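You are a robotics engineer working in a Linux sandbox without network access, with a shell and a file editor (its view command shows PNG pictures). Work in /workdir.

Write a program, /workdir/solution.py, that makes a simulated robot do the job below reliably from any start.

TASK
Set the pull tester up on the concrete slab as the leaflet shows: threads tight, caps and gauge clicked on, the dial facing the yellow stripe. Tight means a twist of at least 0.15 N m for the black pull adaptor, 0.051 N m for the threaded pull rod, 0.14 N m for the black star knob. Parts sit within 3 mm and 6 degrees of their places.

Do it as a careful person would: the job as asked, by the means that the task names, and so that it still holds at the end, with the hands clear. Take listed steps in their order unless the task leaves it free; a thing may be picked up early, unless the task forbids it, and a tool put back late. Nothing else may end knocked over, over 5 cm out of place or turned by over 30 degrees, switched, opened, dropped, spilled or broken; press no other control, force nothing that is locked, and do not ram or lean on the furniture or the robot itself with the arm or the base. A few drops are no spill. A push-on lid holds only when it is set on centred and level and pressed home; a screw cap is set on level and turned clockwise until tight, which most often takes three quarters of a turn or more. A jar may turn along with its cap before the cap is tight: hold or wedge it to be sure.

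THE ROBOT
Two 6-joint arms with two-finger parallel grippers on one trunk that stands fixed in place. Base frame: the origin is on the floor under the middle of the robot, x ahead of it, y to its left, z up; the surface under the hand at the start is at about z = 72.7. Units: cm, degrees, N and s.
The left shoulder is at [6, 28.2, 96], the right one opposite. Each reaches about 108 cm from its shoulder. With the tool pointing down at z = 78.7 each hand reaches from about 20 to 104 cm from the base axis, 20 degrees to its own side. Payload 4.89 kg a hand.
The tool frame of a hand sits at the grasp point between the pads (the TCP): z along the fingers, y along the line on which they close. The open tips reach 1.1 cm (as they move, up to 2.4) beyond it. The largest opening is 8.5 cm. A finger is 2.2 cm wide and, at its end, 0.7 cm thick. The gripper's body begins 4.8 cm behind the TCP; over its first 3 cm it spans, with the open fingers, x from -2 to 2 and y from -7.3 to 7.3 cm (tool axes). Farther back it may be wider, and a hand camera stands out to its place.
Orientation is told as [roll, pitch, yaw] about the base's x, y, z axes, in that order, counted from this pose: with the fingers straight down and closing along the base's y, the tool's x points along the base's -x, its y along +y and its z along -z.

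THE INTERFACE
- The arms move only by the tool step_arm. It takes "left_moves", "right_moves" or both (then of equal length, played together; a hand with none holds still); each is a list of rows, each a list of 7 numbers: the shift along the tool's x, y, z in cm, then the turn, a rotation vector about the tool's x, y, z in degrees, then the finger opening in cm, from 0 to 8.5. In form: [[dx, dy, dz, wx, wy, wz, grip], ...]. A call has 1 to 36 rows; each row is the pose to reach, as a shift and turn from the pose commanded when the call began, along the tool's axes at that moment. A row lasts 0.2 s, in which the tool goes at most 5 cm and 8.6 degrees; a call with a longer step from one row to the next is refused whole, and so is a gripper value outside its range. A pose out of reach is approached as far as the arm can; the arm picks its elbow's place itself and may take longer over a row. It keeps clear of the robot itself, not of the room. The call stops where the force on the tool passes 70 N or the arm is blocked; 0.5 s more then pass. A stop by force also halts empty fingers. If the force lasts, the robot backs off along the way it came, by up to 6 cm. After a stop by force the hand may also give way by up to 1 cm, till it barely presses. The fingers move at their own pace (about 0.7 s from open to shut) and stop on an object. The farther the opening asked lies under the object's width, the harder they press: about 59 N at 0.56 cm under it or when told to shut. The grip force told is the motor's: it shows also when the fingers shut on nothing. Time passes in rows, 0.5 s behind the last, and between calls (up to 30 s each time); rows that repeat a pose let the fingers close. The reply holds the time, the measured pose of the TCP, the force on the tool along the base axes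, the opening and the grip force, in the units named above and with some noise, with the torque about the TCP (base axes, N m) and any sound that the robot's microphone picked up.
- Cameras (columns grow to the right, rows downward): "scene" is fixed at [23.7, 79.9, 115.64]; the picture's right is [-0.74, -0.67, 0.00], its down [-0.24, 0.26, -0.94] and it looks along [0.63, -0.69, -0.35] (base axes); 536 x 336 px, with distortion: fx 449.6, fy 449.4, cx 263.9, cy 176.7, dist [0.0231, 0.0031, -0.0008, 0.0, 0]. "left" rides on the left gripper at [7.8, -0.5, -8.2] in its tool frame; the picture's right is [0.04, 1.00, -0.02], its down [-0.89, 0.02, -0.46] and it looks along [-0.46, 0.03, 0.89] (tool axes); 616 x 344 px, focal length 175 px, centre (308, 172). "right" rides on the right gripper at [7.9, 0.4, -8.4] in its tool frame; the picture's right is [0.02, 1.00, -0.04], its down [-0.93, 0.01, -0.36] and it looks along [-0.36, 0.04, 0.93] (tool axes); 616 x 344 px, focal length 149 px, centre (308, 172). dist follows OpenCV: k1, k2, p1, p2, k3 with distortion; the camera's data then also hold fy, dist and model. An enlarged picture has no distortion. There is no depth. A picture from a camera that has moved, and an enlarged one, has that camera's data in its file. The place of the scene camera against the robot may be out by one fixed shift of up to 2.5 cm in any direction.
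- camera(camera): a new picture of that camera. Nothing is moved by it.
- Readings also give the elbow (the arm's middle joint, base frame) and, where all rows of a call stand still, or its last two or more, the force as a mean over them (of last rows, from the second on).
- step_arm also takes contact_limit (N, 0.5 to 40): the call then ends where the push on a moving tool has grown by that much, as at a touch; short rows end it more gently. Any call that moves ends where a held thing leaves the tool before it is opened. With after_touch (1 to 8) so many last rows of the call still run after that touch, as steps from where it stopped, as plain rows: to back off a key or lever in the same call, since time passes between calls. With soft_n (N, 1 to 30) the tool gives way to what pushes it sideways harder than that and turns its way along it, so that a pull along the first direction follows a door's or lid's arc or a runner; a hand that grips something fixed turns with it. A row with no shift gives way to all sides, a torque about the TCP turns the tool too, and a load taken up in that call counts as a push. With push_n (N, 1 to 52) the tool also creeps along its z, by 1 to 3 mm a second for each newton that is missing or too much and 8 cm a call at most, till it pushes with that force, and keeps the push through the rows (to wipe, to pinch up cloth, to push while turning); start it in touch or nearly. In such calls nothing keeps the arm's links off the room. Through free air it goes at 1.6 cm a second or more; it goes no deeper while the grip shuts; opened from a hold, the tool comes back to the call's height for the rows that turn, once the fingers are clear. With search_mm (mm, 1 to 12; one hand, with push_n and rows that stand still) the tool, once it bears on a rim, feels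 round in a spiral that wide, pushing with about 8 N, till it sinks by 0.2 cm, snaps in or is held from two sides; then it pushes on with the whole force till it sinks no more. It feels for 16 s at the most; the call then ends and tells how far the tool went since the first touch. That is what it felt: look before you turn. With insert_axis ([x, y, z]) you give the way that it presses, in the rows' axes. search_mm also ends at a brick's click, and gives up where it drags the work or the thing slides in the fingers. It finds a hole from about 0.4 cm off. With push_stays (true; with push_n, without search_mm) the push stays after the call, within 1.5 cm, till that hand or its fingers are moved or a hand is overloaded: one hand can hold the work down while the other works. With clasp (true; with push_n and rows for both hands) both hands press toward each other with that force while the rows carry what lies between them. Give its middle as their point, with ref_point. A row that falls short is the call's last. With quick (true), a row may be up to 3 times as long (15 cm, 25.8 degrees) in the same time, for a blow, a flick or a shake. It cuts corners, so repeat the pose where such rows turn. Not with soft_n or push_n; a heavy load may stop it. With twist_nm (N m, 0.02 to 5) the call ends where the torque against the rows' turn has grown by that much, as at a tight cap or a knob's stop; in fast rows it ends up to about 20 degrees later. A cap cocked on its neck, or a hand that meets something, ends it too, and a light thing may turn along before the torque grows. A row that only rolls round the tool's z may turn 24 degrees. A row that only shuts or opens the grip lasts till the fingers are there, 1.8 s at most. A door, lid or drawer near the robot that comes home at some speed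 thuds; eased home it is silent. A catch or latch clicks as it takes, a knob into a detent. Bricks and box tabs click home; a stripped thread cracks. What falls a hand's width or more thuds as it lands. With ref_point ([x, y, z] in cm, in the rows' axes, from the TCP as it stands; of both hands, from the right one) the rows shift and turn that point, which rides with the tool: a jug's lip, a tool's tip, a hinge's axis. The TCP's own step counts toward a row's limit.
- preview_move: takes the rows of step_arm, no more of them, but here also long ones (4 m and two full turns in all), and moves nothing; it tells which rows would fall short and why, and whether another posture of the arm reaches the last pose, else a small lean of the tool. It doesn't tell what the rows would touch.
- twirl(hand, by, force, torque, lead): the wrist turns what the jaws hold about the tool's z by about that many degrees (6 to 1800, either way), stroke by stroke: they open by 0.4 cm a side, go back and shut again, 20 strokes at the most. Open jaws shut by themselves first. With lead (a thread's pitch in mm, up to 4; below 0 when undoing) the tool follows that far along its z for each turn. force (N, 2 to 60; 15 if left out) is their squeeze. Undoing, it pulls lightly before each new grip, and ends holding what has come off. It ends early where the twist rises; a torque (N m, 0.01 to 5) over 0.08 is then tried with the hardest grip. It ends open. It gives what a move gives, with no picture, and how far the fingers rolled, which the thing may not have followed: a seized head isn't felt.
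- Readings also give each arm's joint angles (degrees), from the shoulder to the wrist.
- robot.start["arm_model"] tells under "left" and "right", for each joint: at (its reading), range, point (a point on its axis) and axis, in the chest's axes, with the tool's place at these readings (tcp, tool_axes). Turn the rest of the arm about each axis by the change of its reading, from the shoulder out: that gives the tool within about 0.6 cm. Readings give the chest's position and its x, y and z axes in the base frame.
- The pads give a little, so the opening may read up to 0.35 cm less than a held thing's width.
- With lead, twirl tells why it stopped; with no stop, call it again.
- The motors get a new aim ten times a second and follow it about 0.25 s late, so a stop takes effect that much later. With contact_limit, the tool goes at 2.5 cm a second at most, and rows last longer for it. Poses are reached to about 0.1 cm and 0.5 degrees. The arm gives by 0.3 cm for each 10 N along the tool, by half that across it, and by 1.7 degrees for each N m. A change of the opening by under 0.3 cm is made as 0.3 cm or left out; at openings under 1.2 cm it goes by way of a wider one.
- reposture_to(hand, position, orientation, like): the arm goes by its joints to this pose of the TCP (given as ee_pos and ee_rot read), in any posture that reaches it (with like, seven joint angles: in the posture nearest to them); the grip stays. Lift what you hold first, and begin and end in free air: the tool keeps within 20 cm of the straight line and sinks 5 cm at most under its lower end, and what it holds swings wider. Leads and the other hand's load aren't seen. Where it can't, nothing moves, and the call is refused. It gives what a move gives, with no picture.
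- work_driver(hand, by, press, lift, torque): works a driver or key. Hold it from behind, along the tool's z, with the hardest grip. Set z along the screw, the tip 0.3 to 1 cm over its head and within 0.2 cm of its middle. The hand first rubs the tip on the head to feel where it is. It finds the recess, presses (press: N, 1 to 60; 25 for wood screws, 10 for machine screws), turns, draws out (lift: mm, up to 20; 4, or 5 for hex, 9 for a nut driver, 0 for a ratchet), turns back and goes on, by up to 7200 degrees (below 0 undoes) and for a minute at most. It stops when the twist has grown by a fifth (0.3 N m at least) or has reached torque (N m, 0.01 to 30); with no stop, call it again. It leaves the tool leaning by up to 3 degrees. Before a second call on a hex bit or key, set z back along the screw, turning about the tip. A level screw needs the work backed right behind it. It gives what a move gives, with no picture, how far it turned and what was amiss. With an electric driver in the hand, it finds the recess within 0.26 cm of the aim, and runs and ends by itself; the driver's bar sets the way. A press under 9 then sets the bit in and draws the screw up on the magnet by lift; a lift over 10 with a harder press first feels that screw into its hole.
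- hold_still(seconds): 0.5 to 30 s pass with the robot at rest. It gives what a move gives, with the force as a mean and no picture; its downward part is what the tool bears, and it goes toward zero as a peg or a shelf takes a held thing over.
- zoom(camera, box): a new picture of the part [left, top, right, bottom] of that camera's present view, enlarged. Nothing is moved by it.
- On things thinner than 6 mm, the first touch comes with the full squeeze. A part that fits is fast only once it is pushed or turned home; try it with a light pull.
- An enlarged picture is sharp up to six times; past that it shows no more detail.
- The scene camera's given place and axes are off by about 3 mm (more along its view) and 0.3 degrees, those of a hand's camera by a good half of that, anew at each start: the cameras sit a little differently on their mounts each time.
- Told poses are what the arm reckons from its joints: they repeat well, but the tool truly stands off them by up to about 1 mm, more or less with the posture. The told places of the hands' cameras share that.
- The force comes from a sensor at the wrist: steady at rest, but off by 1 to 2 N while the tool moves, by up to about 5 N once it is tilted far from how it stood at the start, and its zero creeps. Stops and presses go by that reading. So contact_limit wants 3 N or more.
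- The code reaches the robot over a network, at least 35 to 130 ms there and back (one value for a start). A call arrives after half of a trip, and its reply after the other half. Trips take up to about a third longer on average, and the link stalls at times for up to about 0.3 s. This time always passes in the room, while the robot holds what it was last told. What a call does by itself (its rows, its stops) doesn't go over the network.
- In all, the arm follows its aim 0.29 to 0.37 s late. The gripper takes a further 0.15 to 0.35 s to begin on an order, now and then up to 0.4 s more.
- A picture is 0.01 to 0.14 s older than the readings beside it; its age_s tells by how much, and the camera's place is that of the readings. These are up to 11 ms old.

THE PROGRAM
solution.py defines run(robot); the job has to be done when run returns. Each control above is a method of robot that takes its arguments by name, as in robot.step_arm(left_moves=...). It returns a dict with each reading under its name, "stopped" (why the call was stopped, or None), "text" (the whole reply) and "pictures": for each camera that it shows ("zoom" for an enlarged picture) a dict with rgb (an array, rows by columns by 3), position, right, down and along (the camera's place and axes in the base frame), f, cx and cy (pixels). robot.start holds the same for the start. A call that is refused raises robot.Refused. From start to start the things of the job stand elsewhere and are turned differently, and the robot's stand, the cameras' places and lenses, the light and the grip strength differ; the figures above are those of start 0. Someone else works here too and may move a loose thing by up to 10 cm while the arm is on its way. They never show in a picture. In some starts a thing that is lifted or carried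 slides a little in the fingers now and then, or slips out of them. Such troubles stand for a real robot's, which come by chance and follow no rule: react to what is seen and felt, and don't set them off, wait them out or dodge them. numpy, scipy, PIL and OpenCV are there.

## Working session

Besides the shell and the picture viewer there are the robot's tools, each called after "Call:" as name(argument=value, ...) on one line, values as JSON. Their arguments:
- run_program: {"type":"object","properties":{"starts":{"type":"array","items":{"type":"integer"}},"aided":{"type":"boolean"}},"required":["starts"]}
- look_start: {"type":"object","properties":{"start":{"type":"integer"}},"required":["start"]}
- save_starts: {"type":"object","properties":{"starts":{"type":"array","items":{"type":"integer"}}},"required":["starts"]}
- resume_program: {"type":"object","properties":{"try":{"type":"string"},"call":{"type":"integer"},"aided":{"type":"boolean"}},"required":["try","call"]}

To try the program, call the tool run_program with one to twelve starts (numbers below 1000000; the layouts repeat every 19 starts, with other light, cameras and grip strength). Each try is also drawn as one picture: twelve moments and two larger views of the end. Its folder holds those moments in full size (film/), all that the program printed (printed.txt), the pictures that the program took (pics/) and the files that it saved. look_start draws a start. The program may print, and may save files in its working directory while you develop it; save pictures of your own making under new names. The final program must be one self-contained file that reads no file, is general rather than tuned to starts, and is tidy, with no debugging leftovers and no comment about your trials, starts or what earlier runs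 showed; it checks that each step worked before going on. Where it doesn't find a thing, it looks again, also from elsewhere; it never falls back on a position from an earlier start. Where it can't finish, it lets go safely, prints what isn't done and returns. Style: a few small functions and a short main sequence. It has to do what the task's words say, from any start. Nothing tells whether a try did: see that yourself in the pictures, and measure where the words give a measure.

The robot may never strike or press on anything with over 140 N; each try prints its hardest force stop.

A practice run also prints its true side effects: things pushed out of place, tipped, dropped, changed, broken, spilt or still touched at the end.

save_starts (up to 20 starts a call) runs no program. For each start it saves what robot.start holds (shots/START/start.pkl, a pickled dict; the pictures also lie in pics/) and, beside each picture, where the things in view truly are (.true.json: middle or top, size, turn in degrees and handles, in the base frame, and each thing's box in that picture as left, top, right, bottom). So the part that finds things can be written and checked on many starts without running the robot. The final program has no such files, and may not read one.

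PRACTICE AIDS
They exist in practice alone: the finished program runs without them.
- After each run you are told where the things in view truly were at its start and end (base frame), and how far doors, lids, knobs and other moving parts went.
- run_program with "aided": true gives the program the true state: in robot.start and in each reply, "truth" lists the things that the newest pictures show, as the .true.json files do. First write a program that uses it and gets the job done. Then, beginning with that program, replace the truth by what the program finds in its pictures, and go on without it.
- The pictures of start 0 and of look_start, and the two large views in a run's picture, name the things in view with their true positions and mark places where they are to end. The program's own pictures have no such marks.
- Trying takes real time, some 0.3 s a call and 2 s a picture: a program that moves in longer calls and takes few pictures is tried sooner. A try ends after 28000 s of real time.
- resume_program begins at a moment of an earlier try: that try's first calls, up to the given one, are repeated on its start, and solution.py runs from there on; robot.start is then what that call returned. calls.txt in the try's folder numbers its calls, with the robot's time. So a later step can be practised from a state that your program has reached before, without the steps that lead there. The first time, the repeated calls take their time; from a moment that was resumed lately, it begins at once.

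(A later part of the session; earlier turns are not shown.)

```bash
cd /workdir && cat src/c_vision.py src/d_search.py src/e_calib.py
```

```text
# ---------------------------------------------------------------- pictures

def blur(image, sigma):
    return cv2.GaussianBlur(np.float32(image), (0, 0), sigma)


def sample(image, pixels):
    return cv2.remap(image, np.float32(pixels), None, cv2.INTER_LINEAR)


def slopes(rgb):
    smooth = np.log(blur(rgb, 0.9) + 15)
    return [cv2.Sobel(smooth, cv2.CV_32F, *order, scale=1 / 8) for order in ((1, 0), (0, 1))]


def edge_map(rgb, sigma):
    """Edges as vectors of doubled angle, so that it doesn't matter which side is the brighter one."""
    du, dv = slopes(rgb)
    field = np.dstack([(du * du - dv * dv).sum(-1), (2 * du * dv).sum(-1)])
    return blur(field / (norm(field, axis=-1, keepdims=True) + 0.045 ** 2), sigma)


def doubled(directions):
    """What edge_map holds on a line that runs in this direction."""
    x, y = np.moveaxis(unit(directions), -1, 0)
    return np.stack([y * y - x * x, -2 * x * y], -1)


def level_grid(centre, half, per_cm):
    xs, ys = (np.arange(-h, h, 1 / per_cm) + c for c, h in zip(centre, np.broadcast_to(half, 2)))
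    return np.stack(np.broadcast_arrays(xs[None], ys[:, None], centre[2]), -1)


class View:
    """A picture with its camera. The mount corrects the camera's told place."""

    def __init__(self, picture, mount=SAME):
        self.rgb = picture["rgb"]
        self.size = np.array(self.rgb.shape[1::-1])
        self.f, self.centre = picture["f"], np.array([picture["cx"], picture["cy"]]) - 0.5
        self.told = shift(*picture["position"])
        axes = np.column_stack([picture[key] for key in ("right", "down", "along")])
        self.told[:3, :3] = Rotation.from_matrix(axes).as_matrix()
        self.pose = self.told @ mount
        self.slopes = slopes(self.rgb)

    @property
    def eye(self):
        return self.pose[:3, 3]

    def per_cm(self, point):
        return self.f / norm(point - self.eye)

    def project(self, points):
        local = carry(inv(self.pose), points)
        return self.centre + self.f * local[..., :2] / np.maximum(local[..., 2:], 0.1)

    def shows(self, points):
        pixels = self.project(points)
        return np.all((pixels > 3) & (pixels < self.size - 4), axis=-1)

    def on_level(self, pixels, z):
        rays = (pixels - self.centre) / self.f @ self.pose[:3, :2].T + self.pose[:3, 2]
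        return self.eye + rays * (z - self.eye[2]) / rays[..., 2:]


# ---------------------------------------------------------------- matching shapes to pictures

def edge_offsets(view, pairs, spread):
    """For each outline point: its normal in the picture, how far off an edge lies along it, and how clearly."""
    pixels = view.project(pairs)
    normal = unit(pixels[:, 1] - pixels[:, 0])[:, ::-1] * (1, -1)
    width = max(spread * view.per_cm(pairs[:, 0].mean(0)), 0.9)
    steps = np.arange(-3 * width, 3 * width, 0.25 if width < 3 else 0.5)
    probes = pixels[:, :1] + normal[:, None] * steps[:, None]
    du, dv = (sample(slope, probes) for slope in view.slopes)
    nu, nv = np.float32(normal).T[..., None, None]
    strength = np.maximum(norm(du * nu + dv * nv, axis=-1) - norm(du * nv - dv * nu, axis=-1), 0)
    strength = ndimage.gaussian_filter1d(strength, 2)
    peaks = strength * (strength == ndimage.maximum_filter1d(strength, 5))
    votes = peaks ** 2 / (peaks ** 2 + 0.04 ** 2) * np.exp(-0.5 * (steps / width) ** 2)
    return normal, votes @ steps / (votes.sum(1) + 1e-6), votes.max(1), width


def fit(views, shape, pose, freedom, reach=0.25):
    """Draws a shape onto the pictures' edges. Gives its pose and the share of its outline that was found.

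    Freedom is the likely error in x, y, z, in the turns about these, and in size."""
    def moved(x):
        x = x * freedom
        return about(middle, shift(*x[:3]) @ turn(*x[3:6]) @ np.diag([1 + x[6]] * 3 + [1])) @ pose

    middle, x = carry(pose, shape.middle), np.zeros(7)
    outlines = [shape.outline(pose, view.eye) for view in views]
    shown = [view.shows(carry(pose, outline[:, 0])) for view, outline in zip(views, outlines)]
    outlines = [outline[inside] if inside.mean() > 0.3 else outline for outline, inside in zip(outlines, shown)]
    for spread in np.geomspace(reach, 0.02, 12):
        rows, wanted = [np.eye(7)], [-x]
        trials = [moved(x + step) for step in np.eye(8, 7, -1) * 0.01]
        for view, outline in zip(views, outlines):
            placed = np.array([carry(trial, outline) for trial in trials])
            normal, offset, weight, width = edge_offsets(view, placed[0], spread)
            pixels, gain = view.project(placed[:, :, 0]), np.sqrt(weight) / width
            rows.append((((pixels[1:] - pixels[0]) * normal).sum(-1) * 100 * gain).T)
            wanted.append(offset * gain)
        x += np.linalg.lstsq(np.vstack(rows), np.concatenate(wanted), rcond=None)[0]
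    found = [edge_offsets(view, carry(moved(x), outline), 0.05)[2].mean() for view, outline in zip(views, outlines)]
    return moved(x), np.mean(sorted(found)[-3:])


def best_pose(views, outline, poses):
    """The pose in which an outline lies best on the pictures' edges."""
    poses, outline, score = np.array(poses), outline[::len(outline) // 250 + 1], 0
    for view in views:
        pixels = view.project(np.einsum("pij,nkj->pnki", poses[:, :3, :3], outline) + poses[:, None, None, :3, 3])
        field = edge_map(view.rgb, 0.1 * view.per_cm(poses[0, :3, 3]))
        score = score + (sample(field, pixels[:, :, 0]) * doubled(pixels[:, :, 1] - pixels[:, :, 0])).sum((1, 2))
    return poses[np.argmax(score)]


class Area:
    """The edges that several views show on a stretch of the table, for sliding outlines over."""

    def __init__(self, views, centre, half, per_cm=6):
        self.views, self.per_cm, self.layers, self.fields = views, per_cm, {}, []
        self.grid = level_grid(centre, half, per_cm)
        for view in views:
            rgb = blur(view.rgb, 0.1 + 0.3 * view.per_cm(centre) / per_cm)
            field = np.dstack([edge_map(sample(rgb, view.project(self.grid)), 0.7), np.ones(self.grid.shape[:2])])
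            share = ndimage.minimum_filter(view.shows(self.grid), 5) * unit(view.eye - self.grid)[..., 2] ** 2
            self.fields.append(np.float32(field * share[..., None]))

    def layer(self, z):
        """The views' edges as they fall together at this height."""
        if z not in self.layers:
            total, corner = 0, self.grid[0, 0]
            for view, field in zip(self.views, self.fields):
                ratio = (view.eye[2] - z) / (view.eye[2] - corner[2])
                zoom = np.c_[ratio * np.eye(2), (1 - ratio) * (view.eye - corner)[:2] * self.per_cm]
                total = total + cv2.warpAffine(field, zoom, field.shape[1::-1])
            self.layers[z] = [np.pad(total[..., k] / (total[..., 2] + 0.3), 90) for k in (0, 1)]
        return self.layers[z]

    def match(self, outline):
        score = np.zeros(self.grid.shape[:2], np.float32)
        corners, heights = 90 + np.round(outline[:, 0, :2] * self.per_cm).astype(int), np.round(outline[:, 0, 2] * 2) / 2
        directions = doubled((outline[:, 1] - outline[:, 0])[:, :2])
        for (x, y), z, wanted in zip(corners.tolist(), heights.tolist(), directions.tolist()):
            for plane, amount in zip(self.layer(z), wanted):
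                score = cv2.scaleAdd(plane[y:y + score.shape[0], x:x + score.shape[1]], amount, score)
        return score / len(outline)

    def spots(self, shape, rests, period, count):
        """The poses in which a shape most likely lies here, at the height and tilt of one of the given ones."""
        best, which, poses = -np.inf, 0, []
        for rest in rests:
            outline = shape.outline(rest, carry(rest, shape.middle) + 40 * UP)
            outline = outline[::len(outline) // 90 + 1]
            step = 130 / self.per_cm / norm(carry(rest, shape.points)[:, :2], axis=1).max()
            for yaw in np.arange(0, period if abs(rest[2, 2]) > 0.999 else 360, step):
                poses.append(turn(z=yaw) @ rest)
                score = self.match(carry(poses[-1], outline))
                best, which = np.maximum(best, score), np.where(score > best, len(poses) - 1, which)
        peaks = np.flatnonzero(best == ndimage.maximum_filter(best, 9))
        peaks = peaks[np.argsort(-best.flat[peaks])[:count]]
        return [shift(*self.grid.reshape(-1, 3)[peak, :2]) @ poses[which.flat[peak]] for peak in peaks]

    def nearest(self, point):
        return sorted((view for view in self.views if view.shows(point)), key=lambda view: norm(view.eye - point))[:4]


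def colour(views, shape, pose):
    """A thing's lightness against its surroundings, its redness and its blueness, as logarithms."""
    points = carry(pose, shape.middle + 0.75 * (shape.points - shape.middle))
    tints = []
    for view in views:
        red, green, blue = np.log(sample(view.rgb, view.project(points[None]))[0, view.shows(points)] + 8.0).T
        tints += zip(green - np.log(np.median(view.rgb[::4, ::4, 1]) + 8), red - green, blue - green)
    return np.median(tints or [(9, 9, 9)], 0)


def yellowest(views, shape, poses):
    return sorted(poses, key=lambda pose: colour(views, shape, pose)[2])


# ---------------------------------------------------------------- how a hand's camera truly sits

def speckles(view, grid):
    grey = np.log(sample(view.rgb, view.project(grid)).mean(-1) + 8)
    spots = blur(grey, 1.2) - blur(grey, 4)
    plain = ndimage.maximum_filter(blur(abs(spots), 5), 9) < 0.05
    return np.clip(spots, -0.1, 0.1) * plain


def match_speckles(one, other, centre):
    """The pixels in which two views show the same patches of the concrete."""
    grid = level_grid(centre, 8, 30)
    first, second, pairs = speckles(one, grid), speckles(other, grid), []
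    for i, j in product(range(30, 420, 30), repeat=2):
        patch = first[i:i + 45, j:j + 45]
        if np.mean(patch == 0) < 0.1:
            score = cv2.matchTemplate(second[i - 30:i + 75, j - 30:j + 75], patch, cv2.TM_CCOEFF_NORMED)
            if score.max() > 0.65:
                y, x = np.array(ndimage.center_of_mass(np.maximum(score - 0.8 * score.max(), 0))) / 30 - 1
                pairs.append(grid[i + 22, j + 22] + [(0, 0, 0), (x, y, 0)])
    pairs = np.reshape(pairs, (-1, 2, 3))
    return one, one.project(pairs[:, 0]), other, other.project(pairs[:, 1])


def solve_mount(views, centre):
    """The correction of the camera's place under which all views agree on the slab's top."""
    def misfit(x):
        for view in views:
            view.pose = view.told @ shift(*x[:3]) @ turn(*x[3:])
        gaps = [(u.on_level(a, centre[2]) - v.on_level(b, centre[2]))[:, :2] for u, a, v, b in matches]
        return np.r_[np.concatenate(gaps).ravel(), x * 0.03]

    x = np.zeros(6)
    for spread in (0.05, 0.01):
        matches = [match_speckles(views[k], views[k - 1], centre) for k in range(len(views))]
        x = optimize.least_squares(misfit, x, loss="cauchy", f_scale=spread).x
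        misfit(x)
    return shift(*x[:3]) @ turn(*x[3:])
```

```bash
cd /workdir && cat src/f_hand.py src/g_bench.py
```

```text
# ---------------------------------------------------------------- a hand and its arm

STILL = [[0.0] * 6]
HIGH = 107.0
UPPER_ARM, FOREARM, WRIST_SIDE, WRIST_LINK, TOOL_LENGTH = 42.5, 39.2, 13.3, 10.0, 24.2


def tip(gap):
    """How far the fingertips reach beyond the TCP at this opening."""
    return np.sqrt(5.715 ** 2 - (gap / 2 - 0.59) ** 2) - 3.33


class Hand:
    def __init__(self, robot, name):
        self.robot, self.name, self.side = robot, name, 1 if name == "left" else -1
        self.base = np.array([6.0, 42.0 * self.side, 96.0])
        self.home = shift(37, 29 * self.side, 110) @ DOWNWARD
        self.reply, self.opening, self.sounds = robot.start, 8.5, ""
        self.mount, self.aim, self.load = SAME, self.pose, np.zeros((0, 3))
        self.lens = View(robot.start["pictures"][name])
        self.lens.pose = inv(self.pose) @ self.lens.pose

    def read(self, key):
        return np.array(self.reply[f"{self.name}_{key}"])

    @property
    def pose(self):
        roll, pitch, yaw = self.read("ee_rot")
        return shift(*self.read("ee_pos")) @ turn(z=yaw) @ turn(y=pitch) @ turn(x=roll) @ DOWNWARD

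    @property
    def roll(self):
        return self.posture(self.pose)[1]

    def posture(self, pose):
        """For a pose of the tool: the wrist's three corners, from the tool to the forearm, and the tool's roll."""
        x, _, z, tcp = pose[:3].T
        wrist = tcp - TOOL_LENGTH * z
        out = wrist - self.base
        heading = np.arctan2(out[1], out[0]) + self.side * np.arcsin(min(1, WRIST_SIDE / norm(out[:2])))
        across = np.array([-np.sin(heading), np.cos(heading), 0])
        ahead = unit(np.cross(z, across))
        knuckle = wrist - WRIST_LINK * ahead
        corners = np.array([wrist, knuckle, knuckle + WRIST_SIDE * self.side * across])
        return corners, np.degrees(np.arctan2(-ahead @ pose[:3, 1], -ahead @ x))

    def reaches(self, pose):
        corners, roll = self.posture(pose)
        from_other = norm(np.vstack([corners, pose[:3, 3]])[:, :2] - self.home[:2, 3] * (1, -1), axis=1).min()
        return 22 < norm(corners[2] - self.base) < 80.6 and corners[2, 0] > 20 and abs(roll) < 163 and from_other > 21

    def within_reach(self, pose, lean=0.0):
        """The pose, drawn back toward the shoulder and leant outward as far as the arm needs it."""
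        out = unit((pose[:3, 3] - self.base) * (1, 1, 0))
        steps = (shift(*-out * k / 2) @ about(pose[:3, 3], turn(*np.cross(out, UP) * k * lean)) @ pose
                 for k in sorted(range(-30, 70), key=abs))
        return next(filter(self.reaches, steps), pose)

    def spheres(self, pose, opening):
        """Middles and radii of balls that wrap the fingers (their ends first), gripper, camera and forearm."""
        half, end, lens = opening / 2, tip(opening), self.lens.eye
        fingers = [(.55, half + .35, end - .42, .55)] + [(.55, half + .75, end - z, .9) for z in (1.4, 2.5, 3.6)]
        balls = [(x * a, y * b, z, r) for x, y, z, r in fingers for a in (1, -1) for b in (1, -1)]
        links = [(half + 1.7, end - 5.2, 1.7), (3.2 + .6 * half, -4, 1.6), (4.6 + .2 * half, -5.8, 2.4), (2, -6.8, 2.1)]
        balls += [(0, y * b, z, r) for y, z, r in links for b in (1, -1)]
        balls += [(x, 0, -5.6, 1) for x in (-1.2, 0, 1.2)] + [(0, 0, z, 4.5) for z in (-10.8, -15, -19.5)]
        balls += [(*lens + (.6, 0, -1.2), 3.4), (5, 0, -12, 2.5)]
        balls, corners = np.array(balls), self.posture(pose)[0]
        line = corners[2] - self.base
        along = min(UPPER_ARM, (line @ line + UPPER_ARM ** 2 - FOREARM ** 2) / (2 * norm(line)))
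        upward = unit(UP - unit(line) * unit(line)[2])
        elbow = self.base + along * unit(line) + np.sqrt(UPPER_ARM ** 2 - along ** 2) * upward
        arm = np.vstack([corners[:2], (corners[:2] + corners[1:]) / 2, np.linspace(corners[2], elbow, 9)])
        return np.vstack([carry(pose, balls[:, :3]), arm]), np.r_[balls[:, 3], np.full(len(arm), 5.3)]

    def call(self, control, **arguments):
        self.reply = control(**arguments)
        self.aim = self.pose
        self.sounds += "".join(line for line in self.reply["text"].splitlines() if line.startswith("heard"))
        stopped = self.reply["stopped"] or ""
        if "left the tool" in stopped:
            raise Trouble("it slipped out of the fingers")
        return stopped

    def step(self, rows, **options):
        rows = [[*map(float, row), float(self.opening)] for row in rows]
        return self.call(self.robot.step_arm, **{self.name + "_moves": rows}, **options)

    def grip(self, opening):
        self.opening = opening
        self.step(STILL * 3)
        return self.read("finger_gap")

    def push(self, force, rows, **options):
        """Pushes straight down, however the tool leans."""
        return self.step(STILL * rows, push_n=force, insert_axis=[float(v) for v in -self.pose[2, :3]], **options)

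    def spin(self, angle, pace, pitch=0.0, **options):
        """Rolls the tool clockwise, following a thread of this pitch."""
        angles = np.linspace(0, angle, int(np.ceil(abs(angle) / pace + 1e-9)) + 1)[1:]
        return self.step([[0, 0, pitch * a / 360, 0, 0, a] for a in angles], **options)

    def path(self, start, goal, pace):
        """Poses along a straight line, the tool rolling the way that its joint allows."""
        ends = []
        for pose in (start, goal):
            lean, roll = swing(-UP, pose[:3, 2]), self.posture(pose)[1]
            yaw = bearing(-(inv(turn(*lean)) @ pose)[:3, 0])
            ends.append(np.r_[pose[:3, 3], lean, roll + wrap(yaw - roll)])
        way = ends[1] - ends[0]
        count = int(max(norm(way[:3]) / pace, (norm(way[3:6]) + abs(way[6])) / 8)) + 1
        return [shift(*v[:3]) @ turn(*v[3:6]) @ turn(z=v[6]) @ DOWNWARD for v in np.linspace(*ends, count + 1)[1:]]

    def move(self, goal, pace=4.5, **options):
        """Goes straight to the goal. Only a move that is to end at a touch may be stopped; it tells if it was."""
        off = inv(self.aim) @ self.pose
        trust = 0.3 if norm(off[:3, 3]) < 0.17 and norm(turn_of(off)) < 1 else 1
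        start = self.aim @ shift(*trust * off[:3, 3]) @ turn(*trust * turn_of(off))
        poses = self.path(start, goal, pace) + [goal]
        for first in range(0, len(poses), 20):
            steps = [inv(start) @ pose for pose in poses[first:first + 20]]
            if self.step([[*s[:3, 3], *turn_of(s)] for s in steps], **options):
                if options:
                    return True
                raise Trouble(f"the {self.name} arm was stopped on its way")
            start = self.aim = start @ steps[-1]
        return False

    def zoom(self, box):
        picture = self.robot.zoom(camera=self.name, box=[float(v) for v in box])["pictures"]["zoom"]
        return View(picture, self.mount)

    def look(self, point, radius):
        local, size = carry(inv(self.pose), point), self.lens.size
        half = np.clip(radius * self.lens.f / carry(inv(self.lens.pose), local)[2] / size[1], 1 / 12, 0.5) * size
        middle = np.clip(self.lens.project(local), half, size - half)
        return self.zoom([*(middle - half), *(middle + half)])


# ---------------------------------------------------------------- the bench, and getting about on it

class Bench:
    """What is known of the workplace."""

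    def __init__(self, robot):
        self.hands = [Hand(robot, "left"), Hand(robot, "right")]
        self.busy = self.sighted_by = None
        self.size, self.slab, self.board = 1.0, None, None
        self.fixtures = [Thing(Shape([block(200, 200, 0, 200)]), SAME)]  # until it is seen, no way is known to be free
        self.parts, self.ground = [], None

    @property
    def table(self):
        return self.slab.pose[2, 3] - 6 * self.size

    def room(self, *without):
        return Room([thing for thing in self.fixtures + self.parts if thing not in without])

    def tester(self):
        return [self.slab, *filter(self.seated, self.parts)]

    def seated(self, part):
        """Whether a part stands on its seat, though maybe not yet screwed or pressed down."""
        if part.pose is None:
            return False
        off = inv(self.slab.pose @ part.seat) @ part.pose
        return norm(off[:2, 3]) < 0.45 and off[2, 2] > 0.99 and -0.3 < off[2, 3] < part.kind.play * self.size + 0.1


def at_height(pose, z):
    return shift(z=z - pose[2, 3]) @ pose


def route(hand, goal, room):
    """Up, across and down again, as low as the hand and its load stay clear of things."""
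    def least_gap(start, end):
        return min(min(room.gaps(*hand.spheres(pose, hand.opening)).min(),
                       room.gaps(carry(pose, hand.load)).min(initial=9)) for pose in hand.path(start, end, 1.5))

    for rise in range(0, 30, 2):
        z = max(hand.pose[2, 3], goal[2, 3]) + rise
        over_start, over_goal = (hand.within_reach(at_height(pose, z)) for pose in (hand.pose, goal))
        if z >= HIGH or least_gap(over_start, over_goal) > 1.8:
            break
    return over_start, over_goal, goal


def travel(bench, hand, goal, *without):
    """Takes a hand to a pose in free air, once the other hand is out of its way."""
    if bench.busy not in (None, hand):
        travel(bench, bench.busy, bench.busy.home)
    bench.busy = hand
    *corners, goal = route(hand, goal, bench.room(*without))
    for corner in corners:
        if norm(corner - hand.pose) > 0.2 and norm(corner - goal) > 0.01:
            hand.move(corner)
    hand.move(goal)
    if norm(hand.pose - goal) > 0.6:
        raise Trouble(f"the {hand.name} hand fell short of its goal")


# ---------------------------------------------------------------- finding things

ON_LEVEL = np.array([.3, .3, 0, 0, 0, 3, 0])
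ANYHOW = np.array([.3, .3, .3, 3, 3, 3, 0])
UNSIZED = np.array([1, 1, 0, 0, 0, 4, .04])


def survey(bench):
    """Pictures of the table from high above. They go farther out only once the slab shows where the table is."""
    xs, ys, views = np.array([38, 56, 74]), np.array([29, 10, -10, -29]), []
    if bench.slab:
        xs, ys = bench.slab.pose[0, 3] + np.array([-16, -2, 12, 26]), bench.slab.pose[1, 3] + np.array([30, 8, -15, -38])
    for hand, columns in zip(bench.hands, (ys[:2], ys[:1:-1])):
        hand.opening = 8.5
        for x, y in zip([*xs, *xs[::-1]], np.repeat(columns, len(xs))):
            travel(bench, hand, hand.within_reach(shift(x, y, HIGH) @ DOWNWARD, lean=1))
            views.append(hand.zoom(np.tile(hand.lens.size, 2) * (.21, 0, .79, .58)))
    return views


def find_fixture(area, bodies, sizes, rests, period):
    """The pose and size in which a large thing best matches the pictures, and how well."""
    found = []
    for size, rest in product(sizes, rests):
        shape = Shape(bodies, size)
        for pose in area.spots(shape, [rest], period, 2):
            views = area.nearest(pose[:3, 3])
            if views:
                pose, quality = fit(views, shape, pose, UNSIZED + np.eye(7)[2] * (len(rests) > 1), reach=0.8)
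                grown = norm(pose[:3, 0])
                found.append((pose @ np.diag([1 / grown] * 3 + [1]), size * grown, quality))
    return max(found, key=lambda entry: entry[2], default=(None, 1, 0))


def measure_slab(bench, hand):
    """Feels the slab's height, corrects the hand's camera on its speckles, and measures it with that camera."""
    slab = bench.slab.pose
    spot = min(carry(slab, list(product((-8, 8), (-4, 4), [0]))), key=lambda point: norm(point - hand.base))
    touch = shift(*spot + tip(0) * UP) @ DOWNWARD
    hand.opening = 0
    travel(bench, hand, shift(z=1.5) @ touch)
    if not hand.move(shift(z=-1.2) @ touch, pace=0.15, contact_limit=3.5):
        raise Trouble("the slab isn't where it seemed to be")
    slab = at_height(slab, hand.pose[2, 3] - tip(0) - 0.06)
    hand.move(shift(z=7) @ touch)
    hand.opening, centre, views = 8.5, slab[:3, 3], []
    for yaw, height, out in ((-100, 7, 3), (-10, 7, 0), (120, 7, 2), (60, 9, 8), (0, 14, 9)):
        pose = shift(*centre) @ turn(z=yaw - 15 * hand.side) @ shift(out, 0, height) @ DOWNWARD
        hand.move(hand.within_reach(pose, lean=1))
        views.append(hand.look(centre, 5.5))
    hand.mount = solve_mount(views, centre)
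    pose = fit(views + [hand.look(centre, 14)], bench.slab.shape, slab, UNSIZED, reach=0.4)[0]
    grown = norm(pose[:3, 0])
    bench.slab.pose = pose @ np.diag([1 / grown] * 3 + [1])
    return bench.size * grown


def sight_slab(bench, hand):
    """Measures anew where the slab stands with all that is on it, since a light push shifts it."""
    things = bench.tester()
    whole = Shape([carry(thing.pose, body) for thing in things for body in thing.shape.bodies])
    motion, quality = fit([hand.look(whole.middle, 12)], whole, SAME, ON_LEVEL, reach=0.5)
    if quality < 0.25:
        raise Trouble("the slab isn't where it was")
    for thing in things:
        thing.pose = motion @ thing.pose
    bench.sighted_by = hand
    return motion


def look_over_slab(bench, hand):
    top = max(carry(thing.pose, thing.shape.points)[:, 2].max() for thing in bench.tester())
    hand.opening = 8.5
    travel(bench, hand, hand.within_reach(shift(*bench.slab.pose[:2, 3] + (4, 0), top + 6) @ DOWNWARD, lean=1))
    return sight_slab(bench, hand)


def find_slab(bench, views):
    area = Area(views, np.array([65, 3, 79]), (42, 36), per_cm=2)
    pose, bench.size, quality = find_fixture(area, SLAB, (.94, 1, 1.06), [shift(z=78), shift(z=79.7)], 360)
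    if quality < 0.3:
        raise Trouble("the slab wasn't found")
    pose = yellowest(views, Shape(SLAB[1:2], bench.size), [pose, pose @ turn(z=180)])[0]
    bench.slab = Thing(Shape(SLAB, bench.size), pose)
    bench.fixtures = [bench.slab]


def find_surroundings(bench, views):
    """The table, the parts board, and the leaflet that stands behind the slab."""
    centre, level = np.r_[bench.slab.pose[:2, 3], bench.table], shift(z=bench.table)
    bench.fixtures.append(Thing(Shape([block(200, 200, -9, 0)]), level))
    pose = find_fixture(Area(views, centre, (35, 55), per_cm=3), BOARD, [bench.size], [level], 360)[0]
    bench.board = Thing(Shape(BOARD, bench.size), pose)
    area = Area(views, centre + (26, 15, 0), (20, 44), per_cm=3)
    pose, size, _ = find_fixture(area, LEAFLET, np.arange(.93, 1.08, .024), [level @ turn(z=-102)], 24)
    bench.fixtures += [bench.board, Thing(Shape(LEAFLET + LEAFLET_PROP, size * 1.04), pose)]


def resting(shape, tilt, z):
    """The pose of a tilted shape that has its middle over the origin and its lowest point at this height."""
    pose = turn(y=tilt) @ shift(*-shape.middle)
    return shift(z=z - carry(pose, shape.points)[:, 2].min()) @ pose


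def guesses(bench, area, part, rests, levels):
    """Poses in which a part might be: in a holder of the board, or lying on whatever is there."""
    for place in part.kind.holders:
        yield bench.board.pose @ shift(*np.multiply(place, bench.size))
    floor = bench.room(part, *(other for other in bench.parts if not bench.seated(other)))
    for rest, level in product(rests, levels):
        period = part.kind.period if rest in (FLAT, OVER) else 360
        for pose in area.spots(part.shape, resting(part.shape, rest, level), period, 4):
            yield shift(z=floor.top(*carry(pose, part.shape.points.mean(0))[:2]) - level) @ pose


def refine(views, part, pose):
    """Fits a part near a guess, trying it in all turns about the vertical."""
    shape = part.shape
    pose = fit(views, shape, pose, ON_LEVEL)[0]
    guesses, spins = [pose], [about(pose[:3, 3], turn(z=yaw)) @ pose for yaw in range(0, 360, 3)]
    if part.kind.brass:
        guesses, spins = [], yellowest(views, Shape(shape.bodies[part.kind.brass]), spins)[:5]
    guesses.append(best_pose(views, shape.outline(pose, pose[:3, 3] + 99 * UP), spins))
    return max((fit(views, shape, guess, ON_LEVEL) for guess in guesses), key=lambda result: result[1])


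def judge(views, part, pose):
    """Refines a guess, and scores it by its edges and its colour."""
    pose, quality = refine(views, part, pose)
    leeway = np.add((.55, .15, .15), .3 * abs(part.kind.colour[1]))
    return pose, quality - np.maximum(abs(colour(views, part.shape, pose) - part.kind.colour) - leeway, 0).sum()


def search(bench, area, part, rests, levels):
    """Sets a part's pose to the best match that no other part has a claim on, or to None."""
    others = [other for other in bench.parts if other is not part and other.pose is not None]
    part.pose, best = None, 0.36
    for pose in list(guesses(bench, area, part, rests, levels)):
        middle = carry(pose, part.shape.middle)
        views = area.nearest(middle)
        if views and all(norm(other.middle - middle) > 1.7 for other in others):
            pose, score = judge(views, part, pose)
            if score > best:
                part.pose, best = pose, score
    return best


def look_around(bench, part, point):
    """Seeks a part that was moved or has fallen, in any posture, in new pictures taken around a point."""
    hand = min(bench.hands, key=lambda hand: norm(hand.base - point))
    centre, views = np.r_[point[:2], bench.table], []
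    hand.opening = 8.5
    for x, y in ((-3, -7), (11, -7), (11, 7), (-3, 7)):
        place = np.clip(centre[:2] + (x, y), (30, min(centre[1], -33)), 200)
        travel(bench, hand, hand.within_reach(shift(*place, HIGH) @ DOWNWARD, lean=1))
        views.append(hand.look(centre, 15))
    levels = bench.table + bench.size * np.array([0, .9, 6, 7.2])
    search(bench, Area(views, centre, (16, 22)), part, part.kind.rests, levels)


def list_parts(size):
    return [Thing(Shape(KINDS[name].bodies, size), None, name, KINDS[name],
                  shift(*np.multiply(place, size)) @ turn(z=-90 * (name in FACING_STRIPE))) for name, *place in SEATS]


def take_stock(bench):
    """Finds the slab, its surroundings and the parts."""
    for hand in bench.hands:
        hand.move(at_height(hand.pose, HIGH))
        hand.move(hand.home)
    find_slab(bench, survey(bench))
    bench.size = np.mean([measure_slab(bench, hand) for hand in reversed(bench.hands)])
    bench.slab.shape = Shape(SLAB, bench.size)
    views = survey(bench)
    find_surroundings(bench, views)
    bench.parts = list_parts(bench.size)
    area = Area(views, np.array([65, 0, bench.table]), (48, 66))
    for part in sorted(bench.parts, key=lambda part: -part.shape.radius):
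        search(bench, area, part, [] if part.kind.holders else part.kind.rests[:1],
               [bench.table, bench.table + .9 * bench.size])
    places = np.array([part.middle[:2] for part in bench.parts if part.pose is not None])
    bench.ground = ConvexHull(places).equations
    beyond = Shape([block(100, 100, 0, 200)])
    bench.fixtures += [Thing(beyond, shift(100 + places[:, 0].max() + 18)),
                       Thing(beyond, shift(60, min(places[:, 1].min(), -33) - 119.5))]
```

```bash
cd /workdir && cat src/h_handle.py src/i_job.py
```

```text
# ---------------------------------------------------------------- choosing a grip

SPARE = 1.6  # how much wider than a part the fingers open


@dataclass
class Plan:
    hand: Hand
    grasp: np.ndarray  # the tool's pose in the part's axes
    width: float
    goal: np.ndarray   # the part's pose at the end


def rise_over(part, pose, tool):
    """How far the tool has to rise for the fingertips to be clear above the part."""
    return max(2.5, carry(pose, part.shape.points)[:, 2].max() + 3.5 - tool[2, 3])


def strain(hand, tool, opening, room, rise):
    """How awkward a pose of the tool is: infinite where the arm can't take it or would touch something."""
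    lean = np.degrees(np.arccos(np.clip(-tool[2, 2], -1, 1)))
    if lean > 68 or not (hand.reaches(tool) and hand.reaches(shift(z=rise) @ tool)):
        return np.inf
    gaps = room.gaps(*hand.spheres(tool @ shift(z=tip(opening - SPARE) - tip(opening)), opening))
    corners, roll = hand.posture(tool)
    cramped = 8 * max(0, 0.45 - gaps[4:].min()) + 4 * max(0, 2 - gaps[16:].min())
    return np.inf if gaps.min() < 0 else lean + abs(roll) / 20 + norm(corners[2] - hand.base) / 8 + cramped


def grasps(part, size):
    """Ways to hold a part, each with its width and a cost: the tool's lean, and how shallow the grip is."""
    found = []
    for (rank, (x, z, yaw, width)), flip, tilt, depth in product(
            enumerate(part.kind.grips), (0, 180), range(-180, 180, 10), (1.4, .88, .65, .45, .25, .08)):
        grasp = (shift(x * size, 0, z * size) @ turn(z=yaw + flip) @ turn(y=tilt)
                 @ shift(z=tip(width * size) - depth * size) @ DOWNWARD)
        if flip == 0 or x or part.kind.period == 360:
            found.append((6 * rank - 12 * np.log(depth / 1.4), grasp, width * size))
    return found


def choose(bench, part, goals, room, play=0.0, mouth=1.0):
    """The easiest plan to take a part to one of the goals, or None."""
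    def easiest(hand, poses, space, lift, least_rise):
        tools = [shift(z=lift) @ pose @ grasp for pose in poses]
        costs = [strain(hand, tool, width + SPARE, space, max(least_rise, rise_over(part, pose, tool)))
                 if tool[2, 2] < -0.37 else np.inf for pose, tool in zip(poses, tools)]
        return min(costs), poses[np.argmin(costs)]

    def lean(poses, grasp):
        return np.degrees(np.arccos(min(1, -(poses @ grasp)[:, 2, 2].min())))

    starts = np.array([part.pose @ turn(z=spin) for spin in range(0, 360, part.kind.period)])
    goals, with_part, without = np.array(goals), Room(room + [part]), Room(room)
    options = [(cost + lean(starts, grasp) + lean(goals, grasp), cost, grasp, width)
               for cost, grasp, width in grasps(part, bench.size) if max(lean(starts, grasp), lean(goals, grasp)) < 68]
    best, plan = np.inf, None
    for (least, cost, grasp, width), hand in product(sorted(options, key=lambda option: option[0]), bench.hands):
        if least + 10 > best:
            break
        taking, start = easiest(hand, starts, with_part, 0, 0)
        taking += 25 * max(0, -(start @ grasp)[2, 0])
        if cost + taking < best:
            setting, goal = easiest(hand, goals, without, play, mouth + 1 - play)
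            if cost + taking + setting < best:
                spin = inv(part.pose) @ start
                best, plan = cost + taking + setting, Plan(hand, spin @ grasp, width, goal @ inv(spin))
    return plan


def plan_seating(bench, part, room):
    kind = part.kind
    goals = [bench.slab.pose @ part.seat @ turn(z=spin) for spin in range(0, 360, kind.spin)]
    return choose(bench, part, goals, room, 0.8 * bench.size * (kind.holders is PEGS), kind.mouth * bench.size)


def free_spots(bench, part):
    """Roomy places on the table among the parts, first those that both hands reach."""
    spots = level_grid([65, 0, bench.table], (45, 60), 0.5).reshape(-1, 3)
    spots = spots[(spots[:, :2] @ bench.ground[:, :2].T + bench.ground[:, 2]).max(1) < 0]
    things = [thing for thing in [bench.slab, *bench.fixtures[2:], *bench.parts] if thing is not part]
    gaps = Room(things).gaps(spots + 0.5 * UP)
    reach = [sum(hand.reaches(shift(*spot + 9 * UP) @ DOWNWARD) for hand in bench.hands) for spot in spots]
    worth = np.minimum(gaps, 11) + 4 * np.array(reach) - norm(spots - part.middle, axis=1) / 15
    worth[gaps < part.shape.radius + 1.5] = -np.inf
    for _ in range(3):
        if worth.max() > -np.inf:
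            spot = spots[np.argmax(worth)]
            worth[norm(spots - spot, axis=1) < 15] = -np.inf
            yield spot


def plan_relay(bench, part, room):
    """A plan that sets a part down where it is easier to take, and nearer to upright if it has toppled."""
    rests = [resting(part.shape, rest, 0) for rest in part.kind.rests]
    for rest, spot in product(rests, list(free_spots(bench, part))):
        if rest[2, 2] > part.pose[2, 2] - 0.3:
            plan = choose(bench, part, [shift(*spot) @ turn(z=yaw) @ rest for yaw in range(0, 360, 20)], room)
            if plan:
                return plan
    raise Trouble("neither hand has a way to take it")


# ---------------------------------------------------------------- taking a part and setting it down

def shows_dial(view, shape, pose):
    """Which of the gauge's faces is turned to the camera, and whether it has the dial's black hub in it."""
    side = np.sign(carry(inv(pose), view.eye)[0])
    face = pose @ shift(side * shape.points[:, 0].max()) @ turn(y=90)
    grey = sample(view.rgb, view.project(carry(face, level_grid([0, 0, 0], 0.7, 20)))).mean(-1)
    return side, np.percentile(grey, 2) < 0.6 * np.median(grey)


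def inspect(hand, part):
    """Measures a part's pose from close by."""
    views, shape = [hand.look(part.middle, 1.3 * part.shape.radius + 0.6)], part.shape
    pose, quality = refine(views, part, part.pose)
    for margin, guess, freedom in ((.04, pose, ANYHOW * (1, 1, .02, 1, 1, 1, 0)),
                                   (.08, pose @ about(shape.middle, turn(x=180)), ON_LEVEL)):
        other, score = fit(views, shape, guess, freedom)
        if score > quality + margin:
            pose, quality = other, score
    if quality < 0.33:
        raise Trouble("it isn't where it was")
    if part.name == "gauge":
        side, dial = shows_dial(views[0], shape, pose)
        pose = pose if dial == (side > 0) else pose @ turn(z=180)
    alike = [pose @ turn(z=spin) for spin in range(0, 360, 1 if part.kind.period == 15 else part.kind.period)]
    part.pose = min(alike, key=lambda other: norm(other - part.pose))


def view_in_hand(hand, part, held):
    view = hand.look(carry(hand.pose @ held, part.shape.middle), part.shape.radius + 1.2)
    view.pose = inv(hand.pose) @ view.pose
    return view


def take(bench, part, plan):
    """Grips a part and lifts it clear. Gives its pose in the tool's axes, as reckoned and as the camera sees it."""
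    hand, expected = plan.hand, part.pose
    hand.opening = plan.width + SPARE
    hover = shift(z=rise_over(part, part.pose, part.pose @ plan.grasp))
    travel(bench, hand, hover @ part.pose @ plan.grasp)
    inspect(hand, part)
    if norm(part.pose - expected) > 0.6:
        return None
    tool = part.pose @ plan.grasp
    hand.move(hover @ tool)
    if hand.move(tool, pace=0.4, contact_limit=6) and hand.pose[2, 3] - tool[2, 3] > 0.2:
        raise Trouble("something is in the fingers' way")
    if not -0.4 < hand.grip(0) - plan.width < 0.16 * plan.width + 0.1:
        hand.grip(plan.width + SPARE)
        raise Trouble("the fingers didn't close on it")
    off = inv(hand.pose) @ tool
    held = shift(off[0, 3], 0, off[2, 3]) @ turn(y=turn_of(off)[1]) @ inv(plan.grasp)
    seen = fit([view_in_hand(hand, part, held)], part.shape, held, ANYHOW / 5, reach=0.12)[0]
    hand.load = carry(held, part.shape.points[::8])
    hand.move(hover @ tool, pace=0.7)
    return held, seen


def slide_in_hand(hand, part, seen):
    """How a held part has slid and tipped between the pads since it was seen, in the tool's axes."""
    view, shape = view_in_hand(hand, part, seen), part.shape
    down = unit(-hand.pose[2, :3] * (1, 0, 1))
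    slides = [shift(*down * far) @ about(UP, turn(y=tipped)) @ seen
              for far in np.arange(-0.3, 1.6, 0.07) for tipped in np.arange(-30, 31, 1.5)]
    pose = best_pose([view], shape.outline(seen, view.eye), slides)
    pose, quality = fit([view], shape, pose, np.array([.01, .01, .1, .1, 1, .1, 0]), reach=0.12)
    stayed = fit([view], shape, seen, ANYHOW / 300, reach=0.05)[1]
    if max(quality, stayed) < 0.2:
        raise Trouble("it isn't in the fingers as it was")
    return pose @ inv(seen) if quality > stayed + 0.1 else SAME


def lower(hand, goal, play):
    """Lowers a held part, feeling for the opening wherever it meets a rim. Tells if it came to bear near the goal."""
    for _ in range(4):
        touched = hand.move(shift(z=-0.6) @ goal, pace=0.2, contact_limit=3.5)
        touch = hand.pose
        if touch[2, 3] - goal[2, 3] < play:
            return touched
        hand.push(8, 3, search_mm=4)
        went = (hand.pose - touch)[:3, 3]
        if went[2] > -0.1:
            break
        goal = shift(*went[:2]) @ goal
        hand.move(shift(z=0.1) @ hand.pose)
    return False


def release(hand, part):
    """Lets go of a part and draws the fingers up off it."""
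    hand.grip(min(8.5, hand.read("finger_gap") + SPARE))
    hand.load = hand.load[:0]
    hand.move(hand.within_reach(shift(z=rise_over(part, part.pose, hand.pose)) @ hand.pose), pace=1.5)


def shift_part(bench, part, plan, to_seat):
    """Takes a part to its seat, or to a place on the table. The hand still holds it at the end."""
    hand, kind, goal = plan.hand, part.kind, plan.goal
    if to_seat and bench.sighted_by is not hand:
        goal = look_over_slab(bench, hand) @ goal
    taken = take(bench, part, plan)
    if taken is None:
        return False
    held, seen = taken
    mouth, play = (kind.mouth * bench.size, kind.play * bench.size) if to_seat else (0.5, 1.5)
    travel(bench, hand, hand.within_reach(shift(z=mouth + 2.2) @ goal @ inv(held)), part)
    for _ in range(3):
        now = slide_in_hand(hand, part, seen) @ held
        hand.move(shift(z=mouth + 0.5) @ goal @ inv(now), pace=1)
        if lower(hand, goal @ inv(now), play):
            part.pose = hand.pose @ now
            return True
        hand.move(hand.within_reach(at_height(hand.pose, (goal @ inv(now))[2, 3] + mouth + 1.5)), pace=0.7)
    raise Trouble("it doesn't go onto its seat")


# ---------------------------------------------------------------- making parts fast

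def come_over(bench, part, tools, opening):
    """Brings the hand that can best take one of these upright poses to just above the part. Gives both."""
    room = bench.room(part)
    options = [(strain(hand, tool, opening, room, rise_over(part, part.pose, tool) - .5) + 8 * (hand is not bench.busy),
                hand, tool) for hand in bench.hands for tool in tools]
    cost, hand, tool = min(options, key=lambda option: option[0])
    if cost == np.inf:
        raise Trouble("neither hand reaches it from above")
    hand.opening, hover = opening, shift(z=rise_over(part, part.pose, tool) - 0.5)
    travel(bench, hand, hover @ tool)
    tool = sight_slab(bench, hand) @ tool
    hand.move(hover @ tool)
    return hand, tool


def on_axis(bench, part):
    """A seated part's pose, trued up to its seat's axis."""
    seat = bench.slab.pose @ part.seat
    return shift(*seat[:2, 3], part.pose[2, 3]) @ turn(z=bearing(part.pose[:3, 0]))


def tighten(hand, twist):
    """Creeps on clockwise with the hardest grip. Tells if the wrist came to feel this twist."""
    hand.grip(hand.read("finger_gap") + 0.6)
    zero = hand.read("wrist_torque")[2]
    hand.grip(0)
    while hand.roll > -125:
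        if hand.spin(10, 0.3, twist_nm=max(0.08, twist + zero - hand.read("wrist_torque")[2])):
            return True
    return False


def screw_down(bench, part):
    """Turns a part clockwise, stroke by stroke and so gently that the slab stays, until it is tight."""
    hand, kind, pitch = bench.busy, part.kind, 0.18 * bench.size
    _, z, yaw, width = np.multiply(kind.grips[0], (1, bench.size, 1, bench.size))
    if len(hand.load) and (hand.pose[2, 2] > -0.9997 or norm((hand.pose - part.pose)[:2, 3]) > 0.2):
        release(hand, part)
    if not len(hand.load):
        grasp = shift(z=z + tip(width) - 0.65 * bench.size) @ DOWNWARD
        tools = [on_axis(bench, part) @ turn(z=yaw + spin) @ grasp for spin in range(0, 360, kind.period)]
        hand, tool = come_over(bench, part, tools, width + SPARE)
        hand.move(tool, pace=0.4, contact_limit=6)
    hand.load, place, tight = hand.load[:0], hand.pose[:3, 3], False
    for _ in range(24):
        place[2] = hand.pose[2, 3]
        hand.grip(1.16 * width + 0.7)
        hand.spin(-60 * ((105 - hand.roll) // 60), 20)
        hand.move(shift(*place) @ turn(z=hand.read("ee_rot")[2]) @ DOWNWARD)
        hand.grip(width - 0.15)
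        tight = hand.spin(178, 5, pitch, twist_nm=0.45 * kind.twist) and tighten(hand, kind.twist)
        if tight:
            break
    part.pose = bench.slab.pose @ part.seat
    release(hand, part)
    if not tight:
        raise Trouble("its thread didn't come tight")


def face_stripe(bench, gauge):
    """Takes the gauge by its faces and turns it in its socket until the dial faces the stripe."""
    width = 2.2 * bench.size
    grasp = shift(z=tip(width)) @ DOWNWARD
    for _ in range(3):
        wanted = wrap(bearing((bench.slab.pose @ gauge.seat)[:3, 0]) - bearing(gauge.pose[:3, 0]))
        if abs(wanted) < 1.5:
            return
        tools = [on_axis(bench, gauge) @ turn(z=side) @ grasp for side in (90, -90)]
        hand, tool = come_over(bench, gauge, tools, width + SPARE)
        hand.move(tool, pace=0.4, contact_limit=6)
        hand.grip(width - 0.3)
        roll = hand.posture(tool)[1]
        swivel = about(tool[:3, 3], turn(z=np.clip(roll + wanted, -160, 160) - roll))
        hand.move(swivel @ tool)
        gauge.pose = swivel @ gauge.pose
        release(hand, gauge)


def press_home(bench, part):
    """Presses on a part with the shut fingertips, harder and harder, until it is heard to click."""
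    top = carry(bench.slab.pose @ part.seat, part.shape.points[:, 2].max() * UP)
    tools = [shift(*top + tip(0) * UP) @ turn(z=bearing(bench.slab.pose[:3, 0]) + yaw) @ DOWNWARD for yaw in (0, 180)]
    hand, tool = come_over(bench, part, tools, 0)
    hand.grip(0)
    hand.move(shift(z=-0.3) @ tool, pace=0.2, contact_limit=4)
    depth = 0
    while depth < 3 and hand.read("ft_force")[2] < 56 and not clicked(bench):
        hand.step([[0, 0, 0.2, 0, 0, 0]])
        depth += 0.2
    hand.step([[0, 0, -depth - 1, 0, 0, 0]] * 2)
    hand.opening = 7
    hand.move(hand.within_reach(shift(z=2.5) @ tool))
    if not clicked(bench):
        raise Trouble("it didn't click")


def clicked(bench):
    return any(sound in hand.sounds for hand in bench.hands for sound in ("snap", "click"))


# ---------------------------------------------------------------- the job

def confirm(bench, part):
    """Looks whether a part sits in its place."""
    hand, shape = bench.busy, part.shape
    sight_slab(bench, hand)
    seat = bench.slab.pose @ part.seat
    view = hand.look(carry(seat, shape.middle), shape.radius + 1)
    spins = range(0, 60, 10) if part.kind.period in (36, 60) else [0]
    pose, quality = max((fit([view], shape, seat @ turn(z=spin), np.array([.01, .01, .1, 0, 0, 3, 0]))
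                         for spin in spins), key=lambda result: result[1])
    part.pose = pose
    if quality < 0.25 or norm((pose - seat)[:3, 3]) > 0.3:
        raise Trouble("it doesn't sit in its place")
    return quality


def fetch_early(bench):
    """Brings parts nearer that will be out of reach once the tester stands in the way."""
    for index, part in enumerate(bench.parts):
        built = [Thing(other.shape, bench.slab.pose @ other.seat) for other in bench.parts[:index]]
        if part.pose is not None and not plan_seating(bench, part, bench.fixtures + built + bench.parts[index + 1:]):
            room = [thing for thing in bench.fixtures + bench.parts if thing is not part]
            if shift_part(bench, part, plan_relay(bench, part, room), to_seat=False):
                release(bench.busy, part)


def install(bench, part):
    room = [thing for thing in bench.fixtures + bench.parts if thing is not part]
    for hand in bench.hands:
        hand.sounds = ""
    for _ in range(6):
        if bench.seated(part):
            break
        plan = plan_seating(bench, part, room)
        if plan:
            shift_part(bench, part, plan, to_seat=True)
        elif shift_part(bench, part, plan_relay(bench, part, room), to_seat=False):
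            release(bench.busy, part)
    if part.kind.twist:
        screw_down(bench, part)
    elif len(bench.busy.load):
        release(bench.busy, part)
    if part.name == "gauge":
        face_stripe(bench, part)
    if part.kind.clicks:
        press_home(bench, part)
    confirm(bench, part)


def persist(bench, part):
    for _ in range(3):
        try:
            return install(bench, part)
        except Trouble as trouble:
            print(f"The {part.name}: {trouble}.")
            hand = bench.busy
            point = hand.pose[:3, 3]
            hand.load = hand.load[:0]
            hand.grip(min(8.5, hand.read("finger_gap") + SPARE))
            look_around(bench, part, point)
            if part.pose is None:
                break
    raise Trouble(f"the {part.name} isn't in place")


def run(robot):
    bench = Bench(robot)
    take_stock(bench)
    fetch_early(bench)
    for part in bench.parts:
        persist(bench, part)
    travel(bench, bench.busy, bench.busy.home)
```

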